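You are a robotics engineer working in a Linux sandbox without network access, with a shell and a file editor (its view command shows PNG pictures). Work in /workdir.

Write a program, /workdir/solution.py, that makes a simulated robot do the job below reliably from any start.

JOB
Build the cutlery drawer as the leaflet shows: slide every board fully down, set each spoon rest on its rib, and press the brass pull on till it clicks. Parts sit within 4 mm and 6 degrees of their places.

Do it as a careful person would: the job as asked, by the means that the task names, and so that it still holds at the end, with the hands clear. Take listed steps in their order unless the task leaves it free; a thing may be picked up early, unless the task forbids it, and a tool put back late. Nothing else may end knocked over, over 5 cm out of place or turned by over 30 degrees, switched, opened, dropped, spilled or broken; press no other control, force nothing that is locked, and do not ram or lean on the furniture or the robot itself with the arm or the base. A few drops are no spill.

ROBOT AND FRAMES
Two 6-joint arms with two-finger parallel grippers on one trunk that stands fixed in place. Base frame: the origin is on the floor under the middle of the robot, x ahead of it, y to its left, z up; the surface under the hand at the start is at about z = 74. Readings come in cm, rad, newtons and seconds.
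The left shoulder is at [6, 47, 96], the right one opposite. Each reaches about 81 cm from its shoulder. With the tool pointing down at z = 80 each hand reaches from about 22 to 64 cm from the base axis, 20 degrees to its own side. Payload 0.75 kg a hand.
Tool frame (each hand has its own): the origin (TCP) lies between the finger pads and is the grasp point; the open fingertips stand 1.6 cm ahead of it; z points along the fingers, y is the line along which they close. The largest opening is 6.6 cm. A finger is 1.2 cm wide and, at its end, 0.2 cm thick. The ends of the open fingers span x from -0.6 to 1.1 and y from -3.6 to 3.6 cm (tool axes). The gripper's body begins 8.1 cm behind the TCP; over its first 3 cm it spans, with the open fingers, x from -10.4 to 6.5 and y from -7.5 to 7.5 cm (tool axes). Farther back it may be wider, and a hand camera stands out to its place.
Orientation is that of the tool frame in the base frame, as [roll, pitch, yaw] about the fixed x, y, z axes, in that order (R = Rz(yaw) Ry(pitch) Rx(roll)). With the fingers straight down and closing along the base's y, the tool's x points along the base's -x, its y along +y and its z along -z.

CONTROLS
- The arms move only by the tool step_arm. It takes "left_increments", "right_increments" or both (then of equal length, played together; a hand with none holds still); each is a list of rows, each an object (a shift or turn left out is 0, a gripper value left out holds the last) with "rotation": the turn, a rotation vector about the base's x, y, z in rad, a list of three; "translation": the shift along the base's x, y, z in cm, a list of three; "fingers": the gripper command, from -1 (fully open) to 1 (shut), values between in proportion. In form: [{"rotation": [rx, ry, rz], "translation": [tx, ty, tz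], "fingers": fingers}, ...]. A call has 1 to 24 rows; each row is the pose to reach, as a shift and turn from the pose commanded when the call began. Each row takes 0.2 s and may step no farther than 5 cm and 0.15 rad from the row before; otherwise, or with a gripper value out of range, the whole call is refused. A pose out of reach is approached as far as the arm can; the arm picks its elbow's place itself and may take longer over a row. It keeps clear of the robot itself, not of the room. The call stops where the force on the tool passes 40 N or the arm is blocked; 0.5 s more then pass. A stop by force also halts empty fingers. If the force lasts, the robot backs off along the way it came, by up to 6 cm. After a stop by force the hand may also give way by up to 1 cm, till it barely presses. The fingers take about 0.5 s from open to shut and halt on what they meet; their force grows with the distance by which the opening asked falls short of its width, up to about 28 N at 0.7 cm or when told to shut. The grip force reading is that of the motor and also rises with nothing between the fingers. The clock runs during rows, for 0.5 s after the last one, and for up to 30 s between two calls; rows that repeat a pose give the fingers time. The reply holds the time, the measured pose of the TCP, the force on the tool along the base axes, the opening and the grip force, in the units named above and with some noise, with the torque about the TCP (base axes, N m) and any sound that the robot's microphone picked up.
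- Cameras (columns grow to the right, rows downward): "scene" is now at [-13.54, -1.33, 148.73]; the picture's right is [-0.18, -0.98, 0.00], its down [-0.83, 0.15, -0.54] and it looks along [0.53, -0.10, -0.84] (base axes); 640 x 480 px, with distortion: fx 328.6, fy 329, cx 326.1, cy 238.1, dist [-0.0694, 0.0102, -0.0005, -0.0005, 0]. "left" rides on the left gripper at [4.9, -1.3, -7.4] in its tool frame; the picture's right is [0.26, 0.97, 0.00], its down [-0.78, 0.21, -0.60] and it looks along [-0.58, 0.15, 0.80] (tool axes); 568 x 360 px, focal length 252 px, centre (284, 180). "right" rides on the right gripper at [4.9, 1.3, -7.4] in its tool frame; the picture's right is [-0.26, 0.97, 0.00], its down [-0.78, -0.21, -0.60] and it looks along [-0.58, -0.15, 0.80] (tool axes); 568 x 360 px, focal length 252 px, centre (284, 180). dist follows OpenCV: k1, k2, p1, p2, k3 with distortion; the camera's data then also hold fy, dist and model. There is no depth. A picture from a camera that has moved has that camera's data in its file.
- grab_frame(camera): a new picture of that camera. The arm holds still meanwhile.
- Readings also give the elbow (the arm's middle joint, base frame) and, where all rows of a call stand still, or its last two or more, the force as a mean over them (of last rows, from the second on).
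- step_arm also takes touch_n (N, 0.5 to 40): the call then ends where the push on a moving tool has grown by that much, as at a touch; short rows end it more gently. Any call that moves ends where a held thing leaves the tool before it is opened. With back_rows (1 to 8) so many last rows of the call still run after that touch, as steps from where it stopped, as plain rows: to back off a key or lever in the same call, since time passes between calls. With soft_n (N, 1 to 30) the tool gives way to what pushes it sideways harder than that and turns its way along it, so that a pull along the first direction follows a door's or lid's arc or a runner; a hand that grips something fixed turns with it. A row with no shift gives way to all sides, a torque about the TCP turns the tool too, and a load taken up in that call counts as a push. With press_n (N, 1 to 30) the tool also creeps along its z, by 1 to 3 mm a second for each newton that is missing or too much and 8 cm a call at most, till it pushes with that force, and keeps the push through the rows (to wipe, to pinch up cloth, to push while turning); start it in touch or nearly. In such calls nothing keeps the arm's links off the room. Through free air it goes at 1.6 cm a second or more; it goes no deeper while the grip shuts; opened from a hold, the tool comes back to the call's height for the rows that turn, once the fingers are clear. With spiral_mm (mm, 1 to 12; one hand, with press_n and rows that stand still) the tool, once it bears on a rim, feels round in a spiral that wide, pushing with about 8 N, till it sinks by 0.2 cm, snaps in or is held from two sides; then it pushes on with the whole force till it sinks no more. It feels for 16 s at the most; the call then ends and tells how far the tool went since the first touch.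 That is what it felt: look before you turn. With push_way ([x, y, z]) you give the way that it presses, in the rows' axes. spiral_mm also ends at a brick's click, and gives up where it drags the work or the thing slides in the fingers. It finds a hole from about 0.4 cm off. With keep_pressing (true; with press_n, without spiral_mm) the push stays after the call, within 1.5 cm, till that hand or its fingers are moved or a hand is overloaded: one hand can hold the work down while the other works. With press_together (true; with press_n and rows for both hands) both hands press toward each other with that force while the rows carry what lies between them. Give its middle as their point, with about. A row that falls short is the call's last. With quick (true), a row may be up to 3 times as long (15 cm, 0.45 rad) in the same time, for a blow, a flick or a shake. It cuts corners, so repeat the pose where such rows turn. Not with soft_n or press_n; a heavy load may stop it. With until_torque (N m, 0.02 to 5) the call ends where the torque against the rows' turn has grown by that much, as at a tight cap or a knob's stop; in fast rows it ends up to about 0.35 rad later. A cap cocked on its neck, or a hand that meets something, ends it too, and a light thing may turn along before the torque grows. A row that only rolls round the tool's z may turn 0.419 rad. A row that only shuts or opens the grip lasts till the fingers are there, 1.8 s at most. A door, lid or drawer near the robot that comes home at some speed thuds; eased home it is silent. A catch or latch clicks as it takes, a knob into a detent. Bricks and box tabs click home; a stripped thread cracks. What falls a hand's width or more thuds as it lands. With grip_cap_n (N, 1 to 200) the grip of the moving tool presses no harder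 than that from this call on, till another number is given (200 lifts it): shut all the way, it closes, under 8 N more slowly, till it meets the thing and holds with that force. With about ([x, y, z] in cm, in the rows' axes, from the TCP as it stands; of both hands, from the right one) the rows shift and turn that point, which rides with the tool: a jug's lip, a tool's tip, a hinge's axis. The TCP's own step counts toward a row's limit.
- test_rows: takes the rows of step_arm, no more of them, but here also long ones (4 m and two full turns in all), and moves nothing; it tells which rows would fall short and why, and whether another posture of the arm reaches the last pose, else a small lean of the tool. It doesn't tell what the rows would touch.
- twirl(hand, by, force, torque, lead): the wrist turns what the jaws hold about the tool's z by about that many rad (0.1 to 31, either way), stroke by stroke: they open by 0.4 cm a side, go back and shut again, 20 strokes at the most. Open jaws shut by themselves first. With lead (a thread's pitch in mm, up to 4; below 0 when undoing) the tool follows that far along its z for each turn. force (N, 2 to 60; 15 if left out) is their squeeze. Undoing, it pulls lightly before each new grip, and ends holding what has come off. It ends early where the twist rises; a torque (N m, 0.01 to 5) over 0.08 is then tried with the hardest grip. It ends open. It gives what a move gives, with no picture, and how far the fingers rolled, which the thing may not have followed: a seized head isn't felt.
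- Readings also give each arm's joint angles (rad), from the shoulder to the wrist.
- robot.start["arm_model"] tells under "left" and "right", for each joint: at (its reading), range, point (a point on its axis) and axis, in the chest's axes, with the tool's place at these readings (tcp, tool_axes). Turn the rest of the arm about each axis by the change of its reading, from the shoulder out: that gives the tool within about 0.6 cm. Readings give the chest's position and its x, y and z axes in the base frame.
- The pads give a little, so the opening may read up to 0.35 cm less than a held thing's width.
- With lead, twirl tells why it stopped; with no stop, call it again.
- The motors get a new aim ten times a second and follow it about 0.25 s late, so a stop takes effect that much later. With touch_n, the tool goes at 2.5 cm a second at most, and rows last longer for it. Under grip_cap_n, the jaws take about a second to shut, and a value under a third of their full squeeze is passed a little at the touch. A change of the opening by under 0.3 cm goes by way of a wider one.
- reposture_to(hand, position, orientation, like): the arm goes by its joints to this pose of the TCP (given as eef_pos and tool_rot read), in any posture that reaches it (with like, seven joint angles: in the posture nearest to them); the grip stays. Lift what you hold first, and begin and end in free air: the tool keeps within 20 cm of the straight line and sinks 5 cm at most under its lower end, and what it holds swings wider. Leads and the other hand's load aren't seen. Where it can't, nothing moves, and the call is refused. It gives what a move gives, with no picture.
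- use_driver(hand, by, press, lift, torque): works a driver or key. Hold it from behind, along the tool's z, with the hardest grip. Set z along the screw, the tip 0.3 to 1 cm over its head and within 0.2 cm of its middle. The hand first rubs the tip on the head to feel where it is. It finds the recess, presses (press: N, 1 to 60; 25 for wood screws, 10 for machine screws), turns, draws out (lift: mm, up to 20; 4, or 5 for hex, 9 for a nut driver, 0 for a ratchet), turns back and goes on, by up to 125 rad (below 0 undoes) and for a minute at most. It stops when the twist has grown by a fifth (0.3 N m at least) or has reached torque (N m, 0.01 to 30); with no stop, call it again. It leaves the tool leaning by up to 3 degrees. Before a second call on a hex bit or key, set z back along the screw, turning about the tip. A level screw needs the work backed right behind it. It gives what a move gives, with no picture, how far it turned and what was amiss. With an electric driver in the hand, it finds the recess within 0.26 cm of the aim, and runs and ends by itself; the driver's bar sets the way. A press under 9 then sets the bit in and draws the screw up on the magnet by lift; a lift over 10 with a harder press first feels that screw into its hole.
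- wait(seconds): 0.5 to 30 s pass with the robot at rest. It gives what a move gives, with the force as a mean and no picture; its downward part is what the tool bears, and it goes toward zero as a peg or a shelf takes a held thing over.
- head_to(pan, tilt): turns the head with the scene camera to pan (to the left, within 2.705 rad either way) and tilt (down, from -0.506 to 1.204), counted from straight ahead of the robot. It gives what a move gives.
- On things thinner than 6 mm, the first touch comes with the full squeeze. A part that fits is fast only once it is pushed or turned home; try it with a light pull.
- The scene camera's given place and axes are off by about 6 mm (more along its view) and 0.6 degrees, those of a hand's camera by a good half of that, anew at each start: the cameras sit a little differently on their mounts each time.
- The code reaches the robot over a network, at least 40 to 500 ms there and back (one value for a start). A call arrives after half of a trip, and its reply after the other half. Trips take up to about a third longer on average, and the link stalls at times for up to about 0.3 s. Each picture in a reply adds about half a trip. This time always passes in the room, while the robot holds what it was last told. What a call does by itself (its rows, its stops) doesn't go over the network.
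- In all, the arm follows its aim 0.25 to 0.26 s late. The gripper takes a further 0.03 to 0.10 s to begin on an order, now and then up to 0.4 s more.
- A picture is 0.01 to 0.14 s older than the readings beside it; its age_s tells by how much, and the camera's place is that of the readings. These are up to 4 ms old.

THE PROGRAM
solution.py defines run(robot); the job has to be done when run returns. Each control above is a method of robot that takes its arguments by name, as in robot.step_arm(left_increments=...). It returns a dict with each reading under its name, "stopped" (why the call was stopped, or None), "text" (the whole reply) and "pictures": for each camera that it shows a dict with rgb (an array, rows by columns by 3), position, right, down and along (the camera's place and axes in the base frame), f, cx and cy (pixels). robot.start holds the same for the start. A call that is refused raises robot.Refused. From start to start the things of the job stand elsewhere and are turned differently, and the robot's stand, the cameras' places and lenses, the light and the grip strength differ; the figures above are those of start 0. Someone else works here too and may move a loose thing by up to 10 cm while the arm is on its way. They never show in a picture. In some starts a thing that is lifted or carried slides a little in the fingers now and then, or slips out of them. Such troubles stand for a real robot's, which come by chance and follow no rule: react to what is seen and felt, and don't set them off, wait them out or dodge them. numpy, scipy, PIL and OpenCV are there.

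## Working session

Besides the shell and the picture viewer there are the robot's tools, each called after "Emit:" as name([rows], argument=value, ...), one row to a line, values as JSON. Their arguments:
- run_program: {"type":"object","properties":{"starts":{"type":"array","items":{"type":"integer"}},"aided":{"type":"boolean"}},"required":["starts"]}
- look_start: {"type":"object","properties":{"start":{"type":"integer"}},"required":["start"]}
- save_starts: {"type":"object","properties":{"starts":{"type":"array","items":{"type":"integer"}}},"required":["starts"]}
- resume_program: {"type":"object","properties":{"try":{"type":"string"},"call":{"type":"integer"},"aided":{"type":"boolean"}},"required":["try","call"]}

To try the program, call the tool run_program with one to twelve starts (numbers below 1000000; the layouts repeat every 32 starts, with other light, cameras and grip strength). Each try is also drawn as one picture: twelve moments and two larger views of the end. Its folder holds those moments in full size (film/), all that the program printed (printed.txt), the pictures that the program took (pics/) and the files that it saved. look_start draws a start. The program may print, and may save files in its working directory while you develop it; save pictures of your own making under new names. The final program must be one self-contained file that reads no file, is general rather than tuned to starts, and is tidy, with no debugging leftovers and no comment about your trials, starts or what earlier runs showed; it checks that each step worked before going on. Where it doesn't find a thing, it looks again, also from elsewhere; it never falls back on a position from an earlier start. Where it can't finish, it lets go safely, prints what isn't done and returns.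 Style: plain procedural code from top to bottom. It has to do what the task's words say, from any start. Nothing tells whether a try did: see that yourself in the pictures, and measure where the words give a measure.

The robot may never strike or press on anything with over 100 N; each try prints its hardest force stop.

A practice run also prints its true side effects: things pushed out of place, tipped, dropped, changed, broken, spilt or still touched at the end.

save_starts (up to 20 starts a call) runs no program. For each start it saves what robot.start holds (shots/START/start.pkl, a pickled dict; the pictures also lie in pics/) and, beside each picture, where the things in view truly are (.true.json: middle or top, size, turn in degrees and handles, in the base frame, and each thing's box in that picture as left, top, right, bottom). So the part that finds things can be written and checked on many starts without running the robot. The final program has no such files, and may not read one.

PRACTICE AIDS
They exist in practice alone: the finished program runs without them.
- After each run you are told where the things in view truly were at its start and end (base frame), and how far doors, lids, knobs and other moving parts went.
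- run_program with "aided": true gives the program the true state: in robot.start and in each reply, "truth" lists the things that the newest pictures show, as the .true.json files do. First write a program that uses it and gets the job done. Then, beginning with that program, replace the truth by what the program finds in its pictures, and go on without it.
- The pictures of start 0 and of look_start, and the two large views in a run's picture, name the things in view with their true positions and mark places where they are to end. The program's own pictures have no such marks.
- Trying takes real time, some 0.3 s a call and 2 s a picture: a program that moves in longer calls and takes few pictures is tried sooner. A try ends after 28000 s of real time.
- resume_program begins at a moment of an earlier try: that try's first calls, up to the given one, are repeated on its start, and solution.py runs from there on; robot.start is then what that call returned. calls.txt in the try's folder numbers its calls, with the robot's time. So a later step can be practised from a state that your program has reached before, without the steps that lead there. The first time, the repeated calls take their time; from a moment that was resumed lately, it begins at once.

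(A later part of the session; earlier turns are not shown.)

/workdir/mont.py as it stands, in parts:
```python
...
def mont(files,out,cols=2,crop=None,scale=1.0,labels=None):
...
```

View /workdir/runs/045_start4099/film.png

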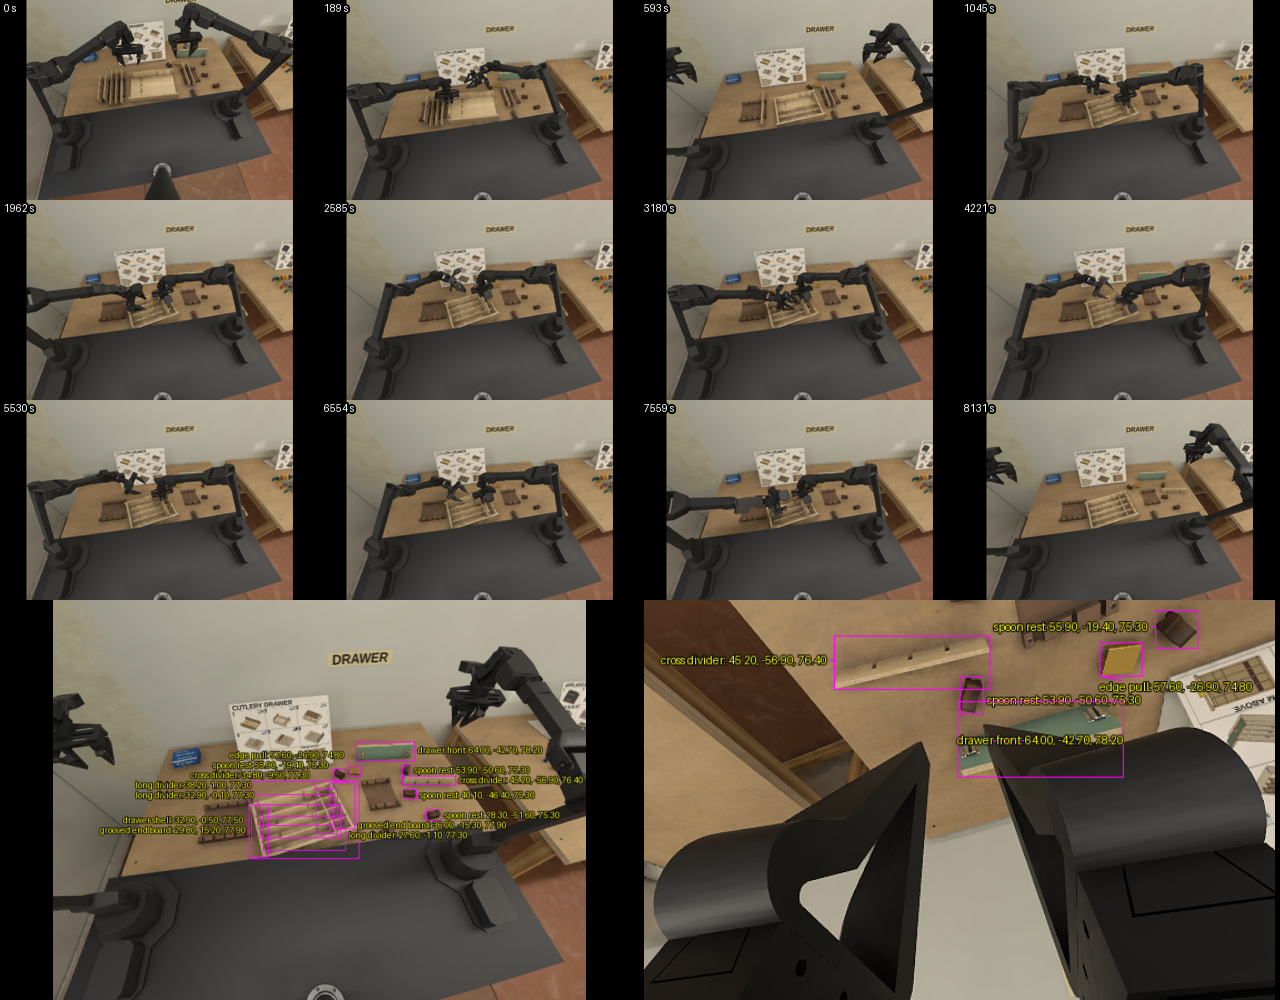

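```bash
cd /workdir && cat src/i_seat.py; cat mont.py; awk '$2>900 && $2<1250' runs/045_start4099/calls.txt | awk '{printf "%s:%s:%s ", $1,$2,substr($4,1,1)}'; echo; ls runs/045_start4099/pics | sed -n '170,260p' | tr '\n' ' '
```

```text
# ------------------------------------------------------------------ leading a part to its seat

GUIDES = {'long divider': 'end board', 'cross divider': 'long divider', 'spoon rest': 'long divider'}


def seated(kind):
    return [thing for thing in W.things if thing.kind == kind and thing.seat is not None]


def seat_pose(way):
    """Where the part has to end; the parts that hold it may lie a little off their own seats."""
    kind, goal = way.part.kind, way.goal.copy()
    if kind == 'pull':
        return place(seated('front')[0]) @ inv(SEATS['front'][0]) @ goal
    if kind in GUIDES:
        guides, marks = seated(GUIDES[kind]), [(-9, 0, 3), (9, 0, 3)]
        points = np.vstack([carry(guide.T, marks) for guide in guides])
        meant = np.vstack([carry(SEATS[guide.kind][guide.seat], marks) for guide in guides])
        slope, aside = np.polyfit(meant[:, 0], (points - meant)[:, 1], 1)
        goal[1, 3] += (aside + slope * goal[0, 3]) * min((10.6 - abs(goal[1, 3])) / 5.1, 1)
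        goal = goal @ pose(rot_z(slope * (kind == 'long divider')))
    return place(W.shell) @ goal


def standoff(way):
    """How far along and across the part comes down beside its seat, so as to pass the tabs or a wall."""
    if way.part.kind == 'spoon rest' and abs(way.goal[1, 3]) > LONG_Y[2]:
        return -0.45 * np.sign(way.goal[1, 3] * way.goal[1, 0]), 0
    return 0, -0.7 * (way.part.kind == 'front')


def misfit(way):
    """Shift and turn of the part from its seat; the shift along it is taken a little above its lower edge."""
    miss = offset(seat_pose(way), place(way.part))
    return miss + [1.2 * miss[4], 0, 0, 0, 0, 0]


def end_heights(way):
    half = way.part.shape.high[0]
    return carry(inv(seat_pose(way)) @ place(way.part), [(-half, 0, 0), (half, 0, 0)])[:, 2]


def gauge(way, touched=0.0, own=False):
    """Looks at the held part. If it has touched, it may have turned in the fingers and pushed the others."""
    allow_motion(way.part, touched)
    for thing in in_shell():
        allow_motion(thing, touched * (0.1 if thing is W.shell else 0.3))
    for camera in (way.hand, OTHER[way.hand])[1 - own:]:
        look(camera, [way.part] + in_shell())


def joint_moves(way, moves):
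    """Turns of the joints for moves (along, across, up, turn) of the part. Sideways only the wrist moves: the rest sticks."""
    hand, T, q = way.hand, place(way.part), true_joints(way.hand)
    J = np.kron(np.eye(2), rot_z(-yaw_of(T))) @ joint_twists(hand, q, carry(T, (0, 0, 1.2)))
    joints, moves = np.zeros((4, 6)), np.array(moves)
    joints[[0, 1, 3], 3:] = np.linalg.inv(J[[0, 1, 5], 3:]).T
    drop = min(moves[:, 2].min(), -0.3)
    joints[2] = (joints_to(hand, way.part, shift(z=drop) @ T) - q) / drop
    return moves @ joints


def trim(way, moves):
    drive(way.hand, true_joints(way.hand) + joint_moves(way, moves), free=False)


def ramp(move, count):
    return np.outer(np.arange(1, count + 1) / count, move)


def wave(count, period):
    return np.sin(2 * np.pi * np.arange(1, count + 1) / period)


def lower(way, height, stride=0.4, free=False, aside=(0, 0)):
    """Takes the part squarely to this height over its seat."""
    glide(way.hand, way.part, seat_pose(way) @ shift(*aside, height), stride, free=free)


def hover(way, height, aside):
    """Brings the part, from above, squarely to this height over its seat."""
    for _ in range(3):
        miss = misfit(way) - [*aside, height, 0, 0, 0]
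        if (np.abs(miss) < spread((0.35, 0.35, 0.45), (1.5, min(8 / way.part.shape.high[0], 1.5), 3))).all():
            break
        if miss[2] < 0.6:
            lower(way, height + 0.9, 0.4, True, aside)
        lower(way, height, 0.25, True, aside)
        gauge(way)


def sink(way, level, swings, aside=(0, 0)):
    """Lowers the part slowly past a level at which it may catch, swinging it by so much along, across and at its ends."""
    top, (along, across, ends), count = min(level + 0.3, misfit(way)[2]), swings, 36
    start = np.r_[aside, top, 0] - misfit(way)[[0, 1, 2, 5]]
    rows = start + np.c_[along * wave(count, 18), across * wave(count, 12), np.linspace(0, level - 0.45 - top, count),
                         ends / way.part.shape.high[0] * wave(count, 12)]
    trim(way, np.vstack([ramp(start, int(abs(start[2]) / 0.2) + 2), rows, rows[-1] + ramp([0, 0, -0.45, 0], 4)]))
    gauge(way, 1)
    return end_heights(way).max() < level - 0.45


def centre(way, tolerance):
    """Sets a part midway between the ends of its play."""
    for _ in range(3):
        miss = misfit(way)[0]
        if abs(miss) < tolerance:
            break
        trim(way, ramp([-miss, 0, 0, 0], 2))
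        gauge(way, 0.2)


def view_afresh(way):
    """Looks at the held part from another side, and from yet others till it is seen."""
    for touched in (0, 1, 2):
        watch(OTHER[way.hand], way.part, anew=True)
        gauge(way, touched, own=True)
        if is_seen(way.part):
            break


def withdraw(way, height):
    """Takes the part up to this height over its seat for another try."""
    glide(way.hand, way.part, shift(z=height - end_heights(way).min()) @ place(way.part), 0.4)
    gauge(way, 0.7)


# ------------------------------------------------------------------ putting each kind of part in

def enter(way, level, aside):
    """Lowers both ends of a board past the mouths of their grooves."""
    half = way.part.shape.high[0]
    sink(way, level, (0, 0, 0.25), aside)
    for _ in range(3):
        heights, miss = end_heights(way) - level, misfit(way)
        side = np.sign(heights[0] - heights[1])
        astray = miss[1] + side * half * miss[5]
        if heights.max() < -0.5 or heights.min() > -0.35 or heights.min() < -0.2 * half or abs(astray) > 0.3:
            break
        swing = 0.15 / half * wave(24, 12) - miss[5] / 2
        pushed = ramp([0.15 * side - miss[0], -astray / 2, 0, 0], 6)[np.arange(24).clip(0, 5)]
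        trim(way, pushed + np.c_[np.linspace(0, 0.1 * side, 24), -side * half * swing, np.linspace(0, -0.4, 24), swing])
        gauge(way, 1)
    return end_heights(way).max() < level - 0.5


def slide_down(way, height):
    """Takes a board that has entered its grooves down to this height. Tells whether it has come there."""
    lower(way, min(end_heights(way).min() - 0.3, ENTRY[way.part.kind] - 2), 0.25)
    gauge(way, 0.7)
    for limit in (1.1, 2.5, 3.5):
        if end_heights(way).max() > ENTRY[way.part.kind] - limit:
            return False
        lower(way, height)
        gauge(way, 0.5, own=True)
        if end_heights(way).max() < height + 0.6:
            return abs(misfit(way)[1]) < 0.35
    return False


def put_board(way, aside):
    if not enter(way, ENTRY[way.part.kind], aside) or not slide_down(way, 0.55):
        return False
    centre(way, 0.045 if way.part.kind == 'long divider' else 0.07)
    trim(way, ramp([0, 0, -misfit(way)[2], 0], 4))
    return True


def put_cross(way, aside):
    """Into the grooves of the walls, then into the slots of the long dividers, then with its own slots over these."""
    if not enter(way, ENTRY[way.part.kind], aside):
        return False
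    for level in (4.8, 2.4):
        for _ in range(2):
            if end_heights(way).min() > level + 0.9:
                lower(way, level + 0.5, 0.3)
            if end_heights(way).max() < level - 0.45 or sink(way, level, (0.2, 0.1, 0.05)):
                break
        else:
            return False
    lower(way, -0.2, 0.3)
    gauge(way, 0.5)
    return end_heights(way).max() < 0.5


def put_rest(way, aside):
    """In between the long dividers, then over its rib."""
    if not sink(way, ENTRY['spoon rest'], (0.15, 0, 0), aside):
        return False
    lower(way, 1.4, 0.3)
    watch(OTHER[way.hand], way.part)
    gauge(way, 0.5, own=True)
    for attempt in range(4):
        if misfit(way)[2] > 2.5:
            break
        sink(way, 0.6, (0, 0.12, 0), aside * attempt)
        if misfit(way)[2] < 0.25:
            return True
        withdraw(way, 1.6)
    return False


def put_front(way, aside):
    """With its back against the tabs, then down till they are in its channels."""
    lower(way, ENTRY['front'] + 0.8, 0.25, aside=aside + [0, 0.05])
    gauge(way, 0.3)
    for push in (0.15, 0.25, 0.35):
        entered = sink(way, ENTRY['front'], (0.15, 0, 0.15), aside + [0, push])
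        if entered or end_heights(way).min() < ENTRY['front'] - 1.3:
            break
    if not entered or abs(misfit(way)[1]) + abs(misfit(way)[5]) * 11 > 0.42:
        return False
    lower(way, 0, 0.25)
    gauge(way, 0.5, own=True)
    return end_heights(way).max() < 1.8 and abs(misfit(way)[1]) + abs(misfit(way)[5]) * 11 < 0.55


def put_pull(way, aside):
    """Its legs over the front's edge, then pressed on and rubbed to and fro till it clicks into its recess."""
    clicks = W.clicks
    sink(way, ENTRY['pull'], (0, 0.1, 0), aside)
    for force in (5, 7, 9, 11):
        if W.clicks > clicks or misfit(way)[2] > ENTRY['pull'] - 0.15 or abs(misfit(way)[1]) > 0.3:
            break
        centre(way, 0.06)
        sways = [joint_moves(way, np.outer(wave(count, count), [width, 0, 0, 0])) for width, count in ((0.35, 14), (0.7, 20))]
        if W.clicks == clicks:
            press(way.hand, place(way.part)[:3, 3], misfit(way)[2], force, sways)
            gauge(way, 1, own=True)
    return W.clicks > clicks


PUT = {'end board': put_board, 'long divider': put_board, 'cross divider': put_cross, 'spoon rest': put_rest,
       'front': put_front, 'pull': put_pull}


def grip_will_do(way):
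    """Whether the hand can take the part all the way to its seat, as it now lies in the fingers."""
    tool = seat_pose(way) @ inv(way.part.T)
    spheres = moved(tool, hand_spheres(way.hand, W.opening[way.hand]))
    return ease_at(way.hand, tool[None], ENTRY[way.part.kind] + 1)[0] > -0.7 and room(spheres[None], obstacles())[0] > -0.25


def put_in(way):
    level = ENTRY[way.part.kind]
    for attempt in range(6):
        if not holds(way.hand) or not is_seen(way.part) or not grip_will_do(way):
            break
        hover(way, level + 1, standoff(way))
        if PUT[way.part.kind](way, W.random.normal(size=2) * 0.04 * min(attempt, 3)):
            return True
        withdraw(way, level + 1.8)
        if attempt % 2 or not is_seen(way.part):
            view_afresh(way)
    return False


def leave(way):
    """Lets go of the part where it is in the shell, and takes the hand away."""
    hand, part = way.hand, way.part
    part.seat, part.home = way.seat, inv(place(W.shell)) @ seat_pose(way)
    attach(part, W.shell)
    let_go(hand, GRIP_SPOTS[part.kind][3] + 1.1)
    lift(hand, max(8.7 - place_in(W.hand[hand], W.shell)[2, 3], 0) + 4)
    set_fingers(hand, 6.6)


def sits(way):
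    """Checks from two sides that the part is all the way down; it may have dropped to its seat, or stayed where it was.

    Its shadow makes a dark spoon rest look higher than it is, so that one is compared with how it would look if it sat."""
    part, half = way.part, way.part.shape.high[0]
    for attempt in range(3):
        watch(OTHER[way.hand], part, attempt > 0)
        views, start, results = [take_view(hand) for hand in (way.hand, OTHER[way.hand])], snapshot(), []
        for T, firm in ((part.home, part.kind == 'spoon rest'), (part.T, False)):
            restore(start)
            height, tilt = (0.06, 1) if firm else (0.3, min(12 / half, 4))
            put(part, W.shell, T, spread((0.12, 0.1, height), (1.5, tilt, min(5 / half, 2))))
            shares = []
            for view in views:
                match(view, in_shell())
                shares += [part.share] * (part.share is not None)
            results.append((np.mean(shares or 0), 0.08 * firm, snapshot()))
        part.share, _, state = max(results, key=lambda result: result[0] + result[1])
        restore(state)
        if is_seen(part):
            return end_heights(way).max() < 0.3 and (np.abs(misfit(way)) < spread(0.4, 6)).all()
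    return False


def make_sure(way):
    """Presses on a part that has stayed too high. If it still doesn't sit, it counts as loose again."""
    part = way.part
    for force in (6, 14, None):
        if sits(way):
            return True
        heights = end_heights(way)
        if force is None or not is_seen(part) or heights.max() < 0.2 or np.abs(misfit(way)[:2]).max() > 0.5:
            break
        spot = np.clip((heights[1] - heights[0]) / heights.max(), -0.75, 0.75) * part.shape.high[0]
        poke(part, (spot, 0, part.shape.high[2]), heights.max(), force)
    part.seat, part.sure = None, is_seen(part)
    return False


def bring(way):
    """Carries the part over its seat, and has the other hand look at it from two sides."""
    hand, part, level = way.hand, way.part, ENTRY[way.part.kind]
    T = seat_pose(way) @ shift(*standoff(way), level + 1) @ inv(part.T)
    if not grip_will_do(way) or not travel(hand, above(hand, T, max(3.5, 9.5 - level - way.goal[2, 3]))):
        return False
    allow_motion(part, 1.2)
    for attempt in range(3):
        if not holds(hand):
            return False
        watch(OTHER[hand], part, attempt > 0)
        gauge(way, 0.7 * attempt, own=attempt > 0)
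        if (part.share or 0) > FOUND + 0.08:
            break
    W.shell.sure = shell_is_seen()
    if not is_seen(part) or not W.shell.sure:
        return False
    lower(way, level + 1.1, 0.4, True, standoff(way))
    view_afresh(way)
    return True


import sys, cv2, numpy as np
def mont(files,out,cols=2,crop=None,scale=1.0,labels=None):
    ims=[]
    for i,f in enumerate(files):
        im=cv2.imread(f) if isinstance(f,str) else f
        if crop: im=im[crop[1]:crop[3],crop[0]:crop[2]]
        im=cv2.resize(im,None,fx=scale,fy=scale,interpolation=cv2.INTER_CUBIC)
        cv2.putText(im,str(labels[i] if labels else i),(4,16),0,0.55,(0,255,255),2)
        ims.append(im)
    h=max(i.shape[0] for i in ims); w=max(i.shape[1] for i in ims)
    rows=(len(ims)+cols-1)//cols
    M=np.zeros((rows*h,cols*w,3),np.uint8)
    for i,im in enumerate(ims):
        M[(i//cols)*h:(i//cols)*h+im.shape[0],(i%cols)*w:(i%cols)*w+im.shape[1]]=im
    cv2.imwrite(out,M)
394:902.4:s 395:907.8:s 396:908.7:s 397:908.8:g 398:915.8:s 399:920.8:s 400:921.0:g 401:927.0:s 402:932.0:s 403:932.0:g 404:936.6:s 405:936.7:g 406:939.5:s 407:939.6:g 408:945.7:s 409:951.1:s 410:951.9:s 411:952.0:g 412:958.1:s 413:963.0:s 414:963.1:g 415:970.1:s 416:975.0:s 417:975.1:g 418:978.8:s 419:978.9:g 420:983.3:s 421:983.3:g 422:983.9:g 423:986.7:s 424:986.8:g 425:992.8:s 426:998.1:s 427:998.9:s 428:999.0:g 429:1004.7:s 430:1009.7:s 431:1009.8:g 432:1015.6:s 433:1020.5:s 434:1020.6:g 435:1024.1:s 436:1024.1:g 437:1026.9:s 438:1027.0:g 439:1033.0:s 440:1038.3:s 441:1039.3:s 442:1039.4:g 443:1045.3:s 444:1046.7:s 445:1046.8:g 446:1052.8:s 447:1054.2:s 448:1054.2:g 449:1060.3:s 450:1061.6:s 451:1061.7:g 452:1067.7:s 453:1072.6:s 454:1072.7:g 455:1078.7:s 456:1083.7:s 457:1083.7:g 458:1087.3:s 459:1087.3:g 460:1093.0:s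 461:1093.1:g 462:1094.4:g 463:1098.0:s 464:1098.0:g 465:1105.1:s 466:1110.5:s 467:1111.3:s 468:1111.4:g 469:1118.3:s 470:1123.3:s 471:1123.4:g 472:1130.3:s 473:1135.3:s 474:1135.3:g 475:1139.8:s 476:1139.9:g 477:1143.8:s 478:1143.8:g 479:1150.8:s 480:1156.1:s 481:1157.0:s 482:1157.0:g 483:1163.8:s 484:1168.7:s 485:1168.8:g 486:1175.6:s 487:1180.6:s 488:1180.6:g 489:1185.3:s 490:1185.4:g 491:1191.7:s 492:1191.8:g 493:1193.0:g 494:1195.4:s 495:1198.6:s 496:1198.7:g 497:1202.3:s 498:1206.7:s 499:1206.8:g 500:1208.1:g 501:1214.1:s 502:1219.5:s 503:1220.4:s 504:1220.5:g 505:1226.4:s 506:1231.3:s 507:1231.4:g 508:1237.2:s 509:1242.2:s 510:1242.2:g 511:1245.9:s 512:1245.9:g 513:1248.8:s 514:1248.9:g 
1164_left.png 1166_left.json 1166_left.png 1172_right.json 1172_right.png 1173_left.json 1173_left.png 1175_left.json 1175_left.png 1179_left.json 1179_left.png 1182_left.json 1182_left.png 1185_left.json 1185_left.png 1187_left.json 1187_left.png 1189_left.json 1189_left.png 118_scene.json 118_scene.png 1193_left.json 1193_left.png 1196_left.json 1196_left.png 1199_left.json 1199_left.png 1201_left.json 1201_left.png 1206_right.json 1206_right.png 1207_left.json 1207_left.png 1209_left.json 1209_left.png 1212_left.json 1212_left.png 1215_left.json 1215_left.png 1218_left.json 1218_left.png 1221_left.json 1221_left.png 1223_left.json 1223_left.png 1226_left.json 1226_left.png 122_right.json 122_right.png 1230_left.json 1230_left.png 1233_left.json 1233_left.png 1236_left.json 1236_left.png 1239_left.json 1239_left.png 1241_left.json 1241_left.png 1244_right.json 1244_right.png 1245_left.json 1245_left.png 124_right.json 124_right.png 1250_left.json 1250_left.png 1254_right.json 1254_right.png 1255_left.json 1255_left.png 1259_left.json 1259_left.png 1262_left.json 1262_left.png 1265_left.json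 1265_left.png 1267_left.json 1267_left.png 1269_left.json 1269_left.png 1273_left.json 1273_left.png 1276_left.json 1276_left.png 1280_left.json 1280_left.png 1282_left.json 1282_left.png 1285_right.json 1285_right.png 
```

```bash
cd /workdir && cat > pm.py <<'E'
import sys,glob,os
from mont import mont
d='runs/'+sys.argv[1]+'/pics/'
fs=[glob.glob(d+f'{int(n):03d}_*.png')[0] for n in sys.argv[2:]]
if os.path.exists('v/a.png'): os.remove('v/a.png')
mont(fs,'v/a.png',int(os.environ.get('C',3)),scale=float(os.environ.get('S',1)),labels=[os.path.basename(f) for f in fs])
E
ls runs/045_start4099/pics/*.png | sed 's/.*\///' | sort -n | awk -F_ '$1>340 && $1<470' | tr '\n' ' '; python pm.py 045_start4099 397 400 403 405 407 411 414 417 419 442 445 451
```

```text
342_right.png 349_left.png 350_right.png 357_scene.png 359_right.png 361_right.png 365_right.png 368_left.png 372_right.png 373_left.png 378_left.png 381_left.png 385_left.png 387_left.png 395_right.png 396_left.png 403_scene.png 405_right.png 407_right.png 411_right.png 415_left.png 421_scene.png 424_left.png 428_left.png 433_left.png 437_right.png 438_left.png 442_left.png 445_left.png 448_left.png 450_left.png 453_left.png 457_left.png 460_left.png 463_left.png 465_left.png 467_right.png 468_left.png Traceback (most recent call last):
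  File "/workdir/pm.py", line 4, in <module>
    fs=[glob.glob(d+f'{int(n):03d}_*.png')[0] for n in sys.argv[2:]]
        ~~~~~~~~~~~~~~~~~~~~~~~~~~~~~~~~~~^^^
IndexError: list index out of range
```

View /workdir/v/a.png

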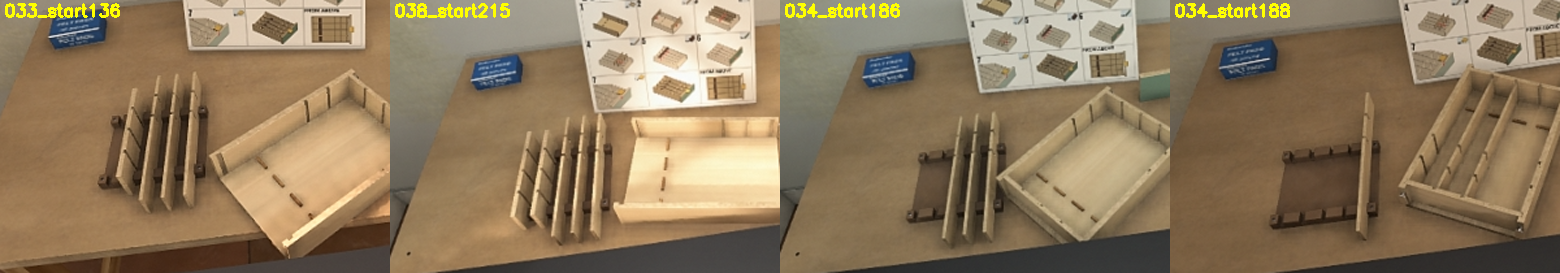

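```bash
cd /workdir && rm -f v/a.png; python pm.py 045_start4099 403 421 428 433 437 438 442 445 448 450 453 457; cat runs/045_start4099/pics/442_left.json
```

```text
{"position": [36.45, 5.26, 99.29], "right": [-0.9921, -0.0648, -0.1076], "down": [-0.0324, 0.9596, -0.2795], "along": [0.1214, -0.2738, -0.9541], "f": 251.7, "cx": 284.0, "cy": 180.0, "age_s": 0.091}
```

View /workdir/v/a.png

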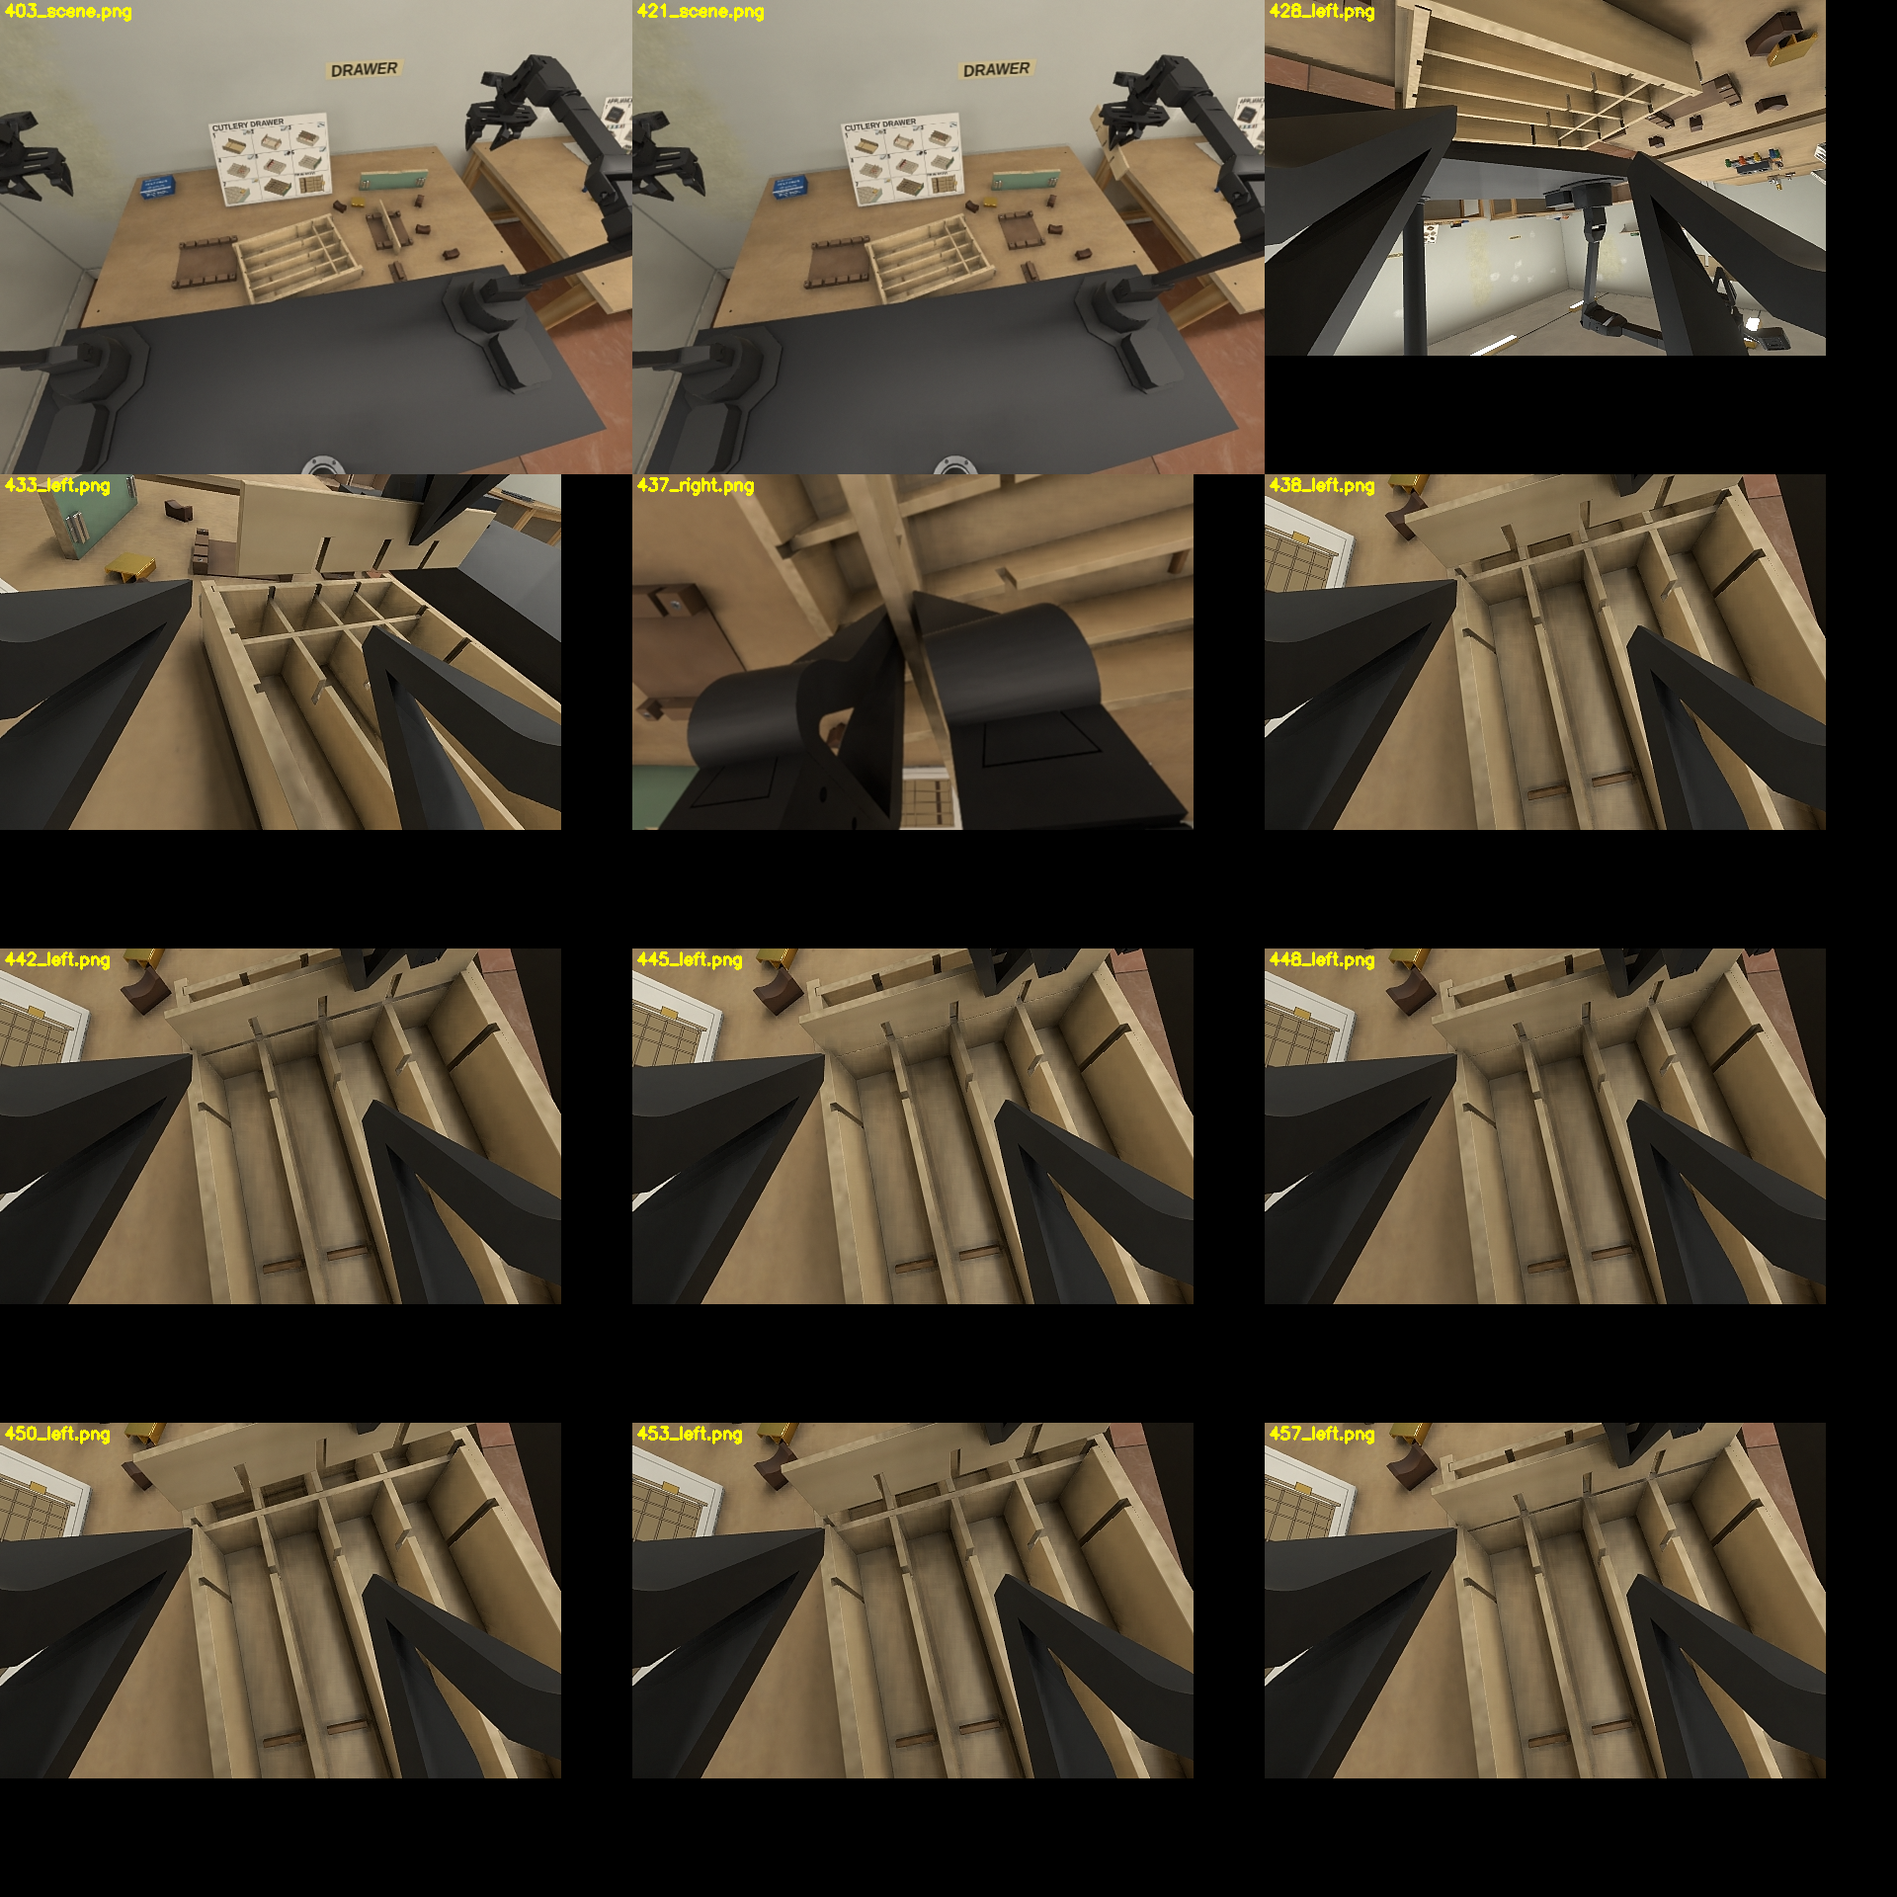

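```bash
cd /workdir && ls runs/045_start4099/pics/*.png | sed 's/.*\///' | sort -n | awk -F_ '$1>290 && $1<425' | tr '\n' ' '; rm -f v/a.png; S=0.8 C=4 python pm.py 045_start4099 357 359 361 365 368 372 373 378 381 385 387 395 396 405 411 415
```

```text
296_left.png 297_right.png 304_scene.png 308_left.png 310_left.png 314_left.png 322_right.png 326_left.png 327_right.png 330_right.png 335_right.png 337_right.png 339_left.png 340_right.png 342_right.png 349_left.png 350_right.png 357_scene.png 359_right.png 361_right.png 365_right.png 368_left.png 372_right.png 373_left.png 378_left.png 381_left.png 385_left.png 387_left.png 395_right.png 396_left.png 403_scene.png 405_right.png 407_right.png 411_right.png 415_left.png 421_scene.png 424_left.png 
```

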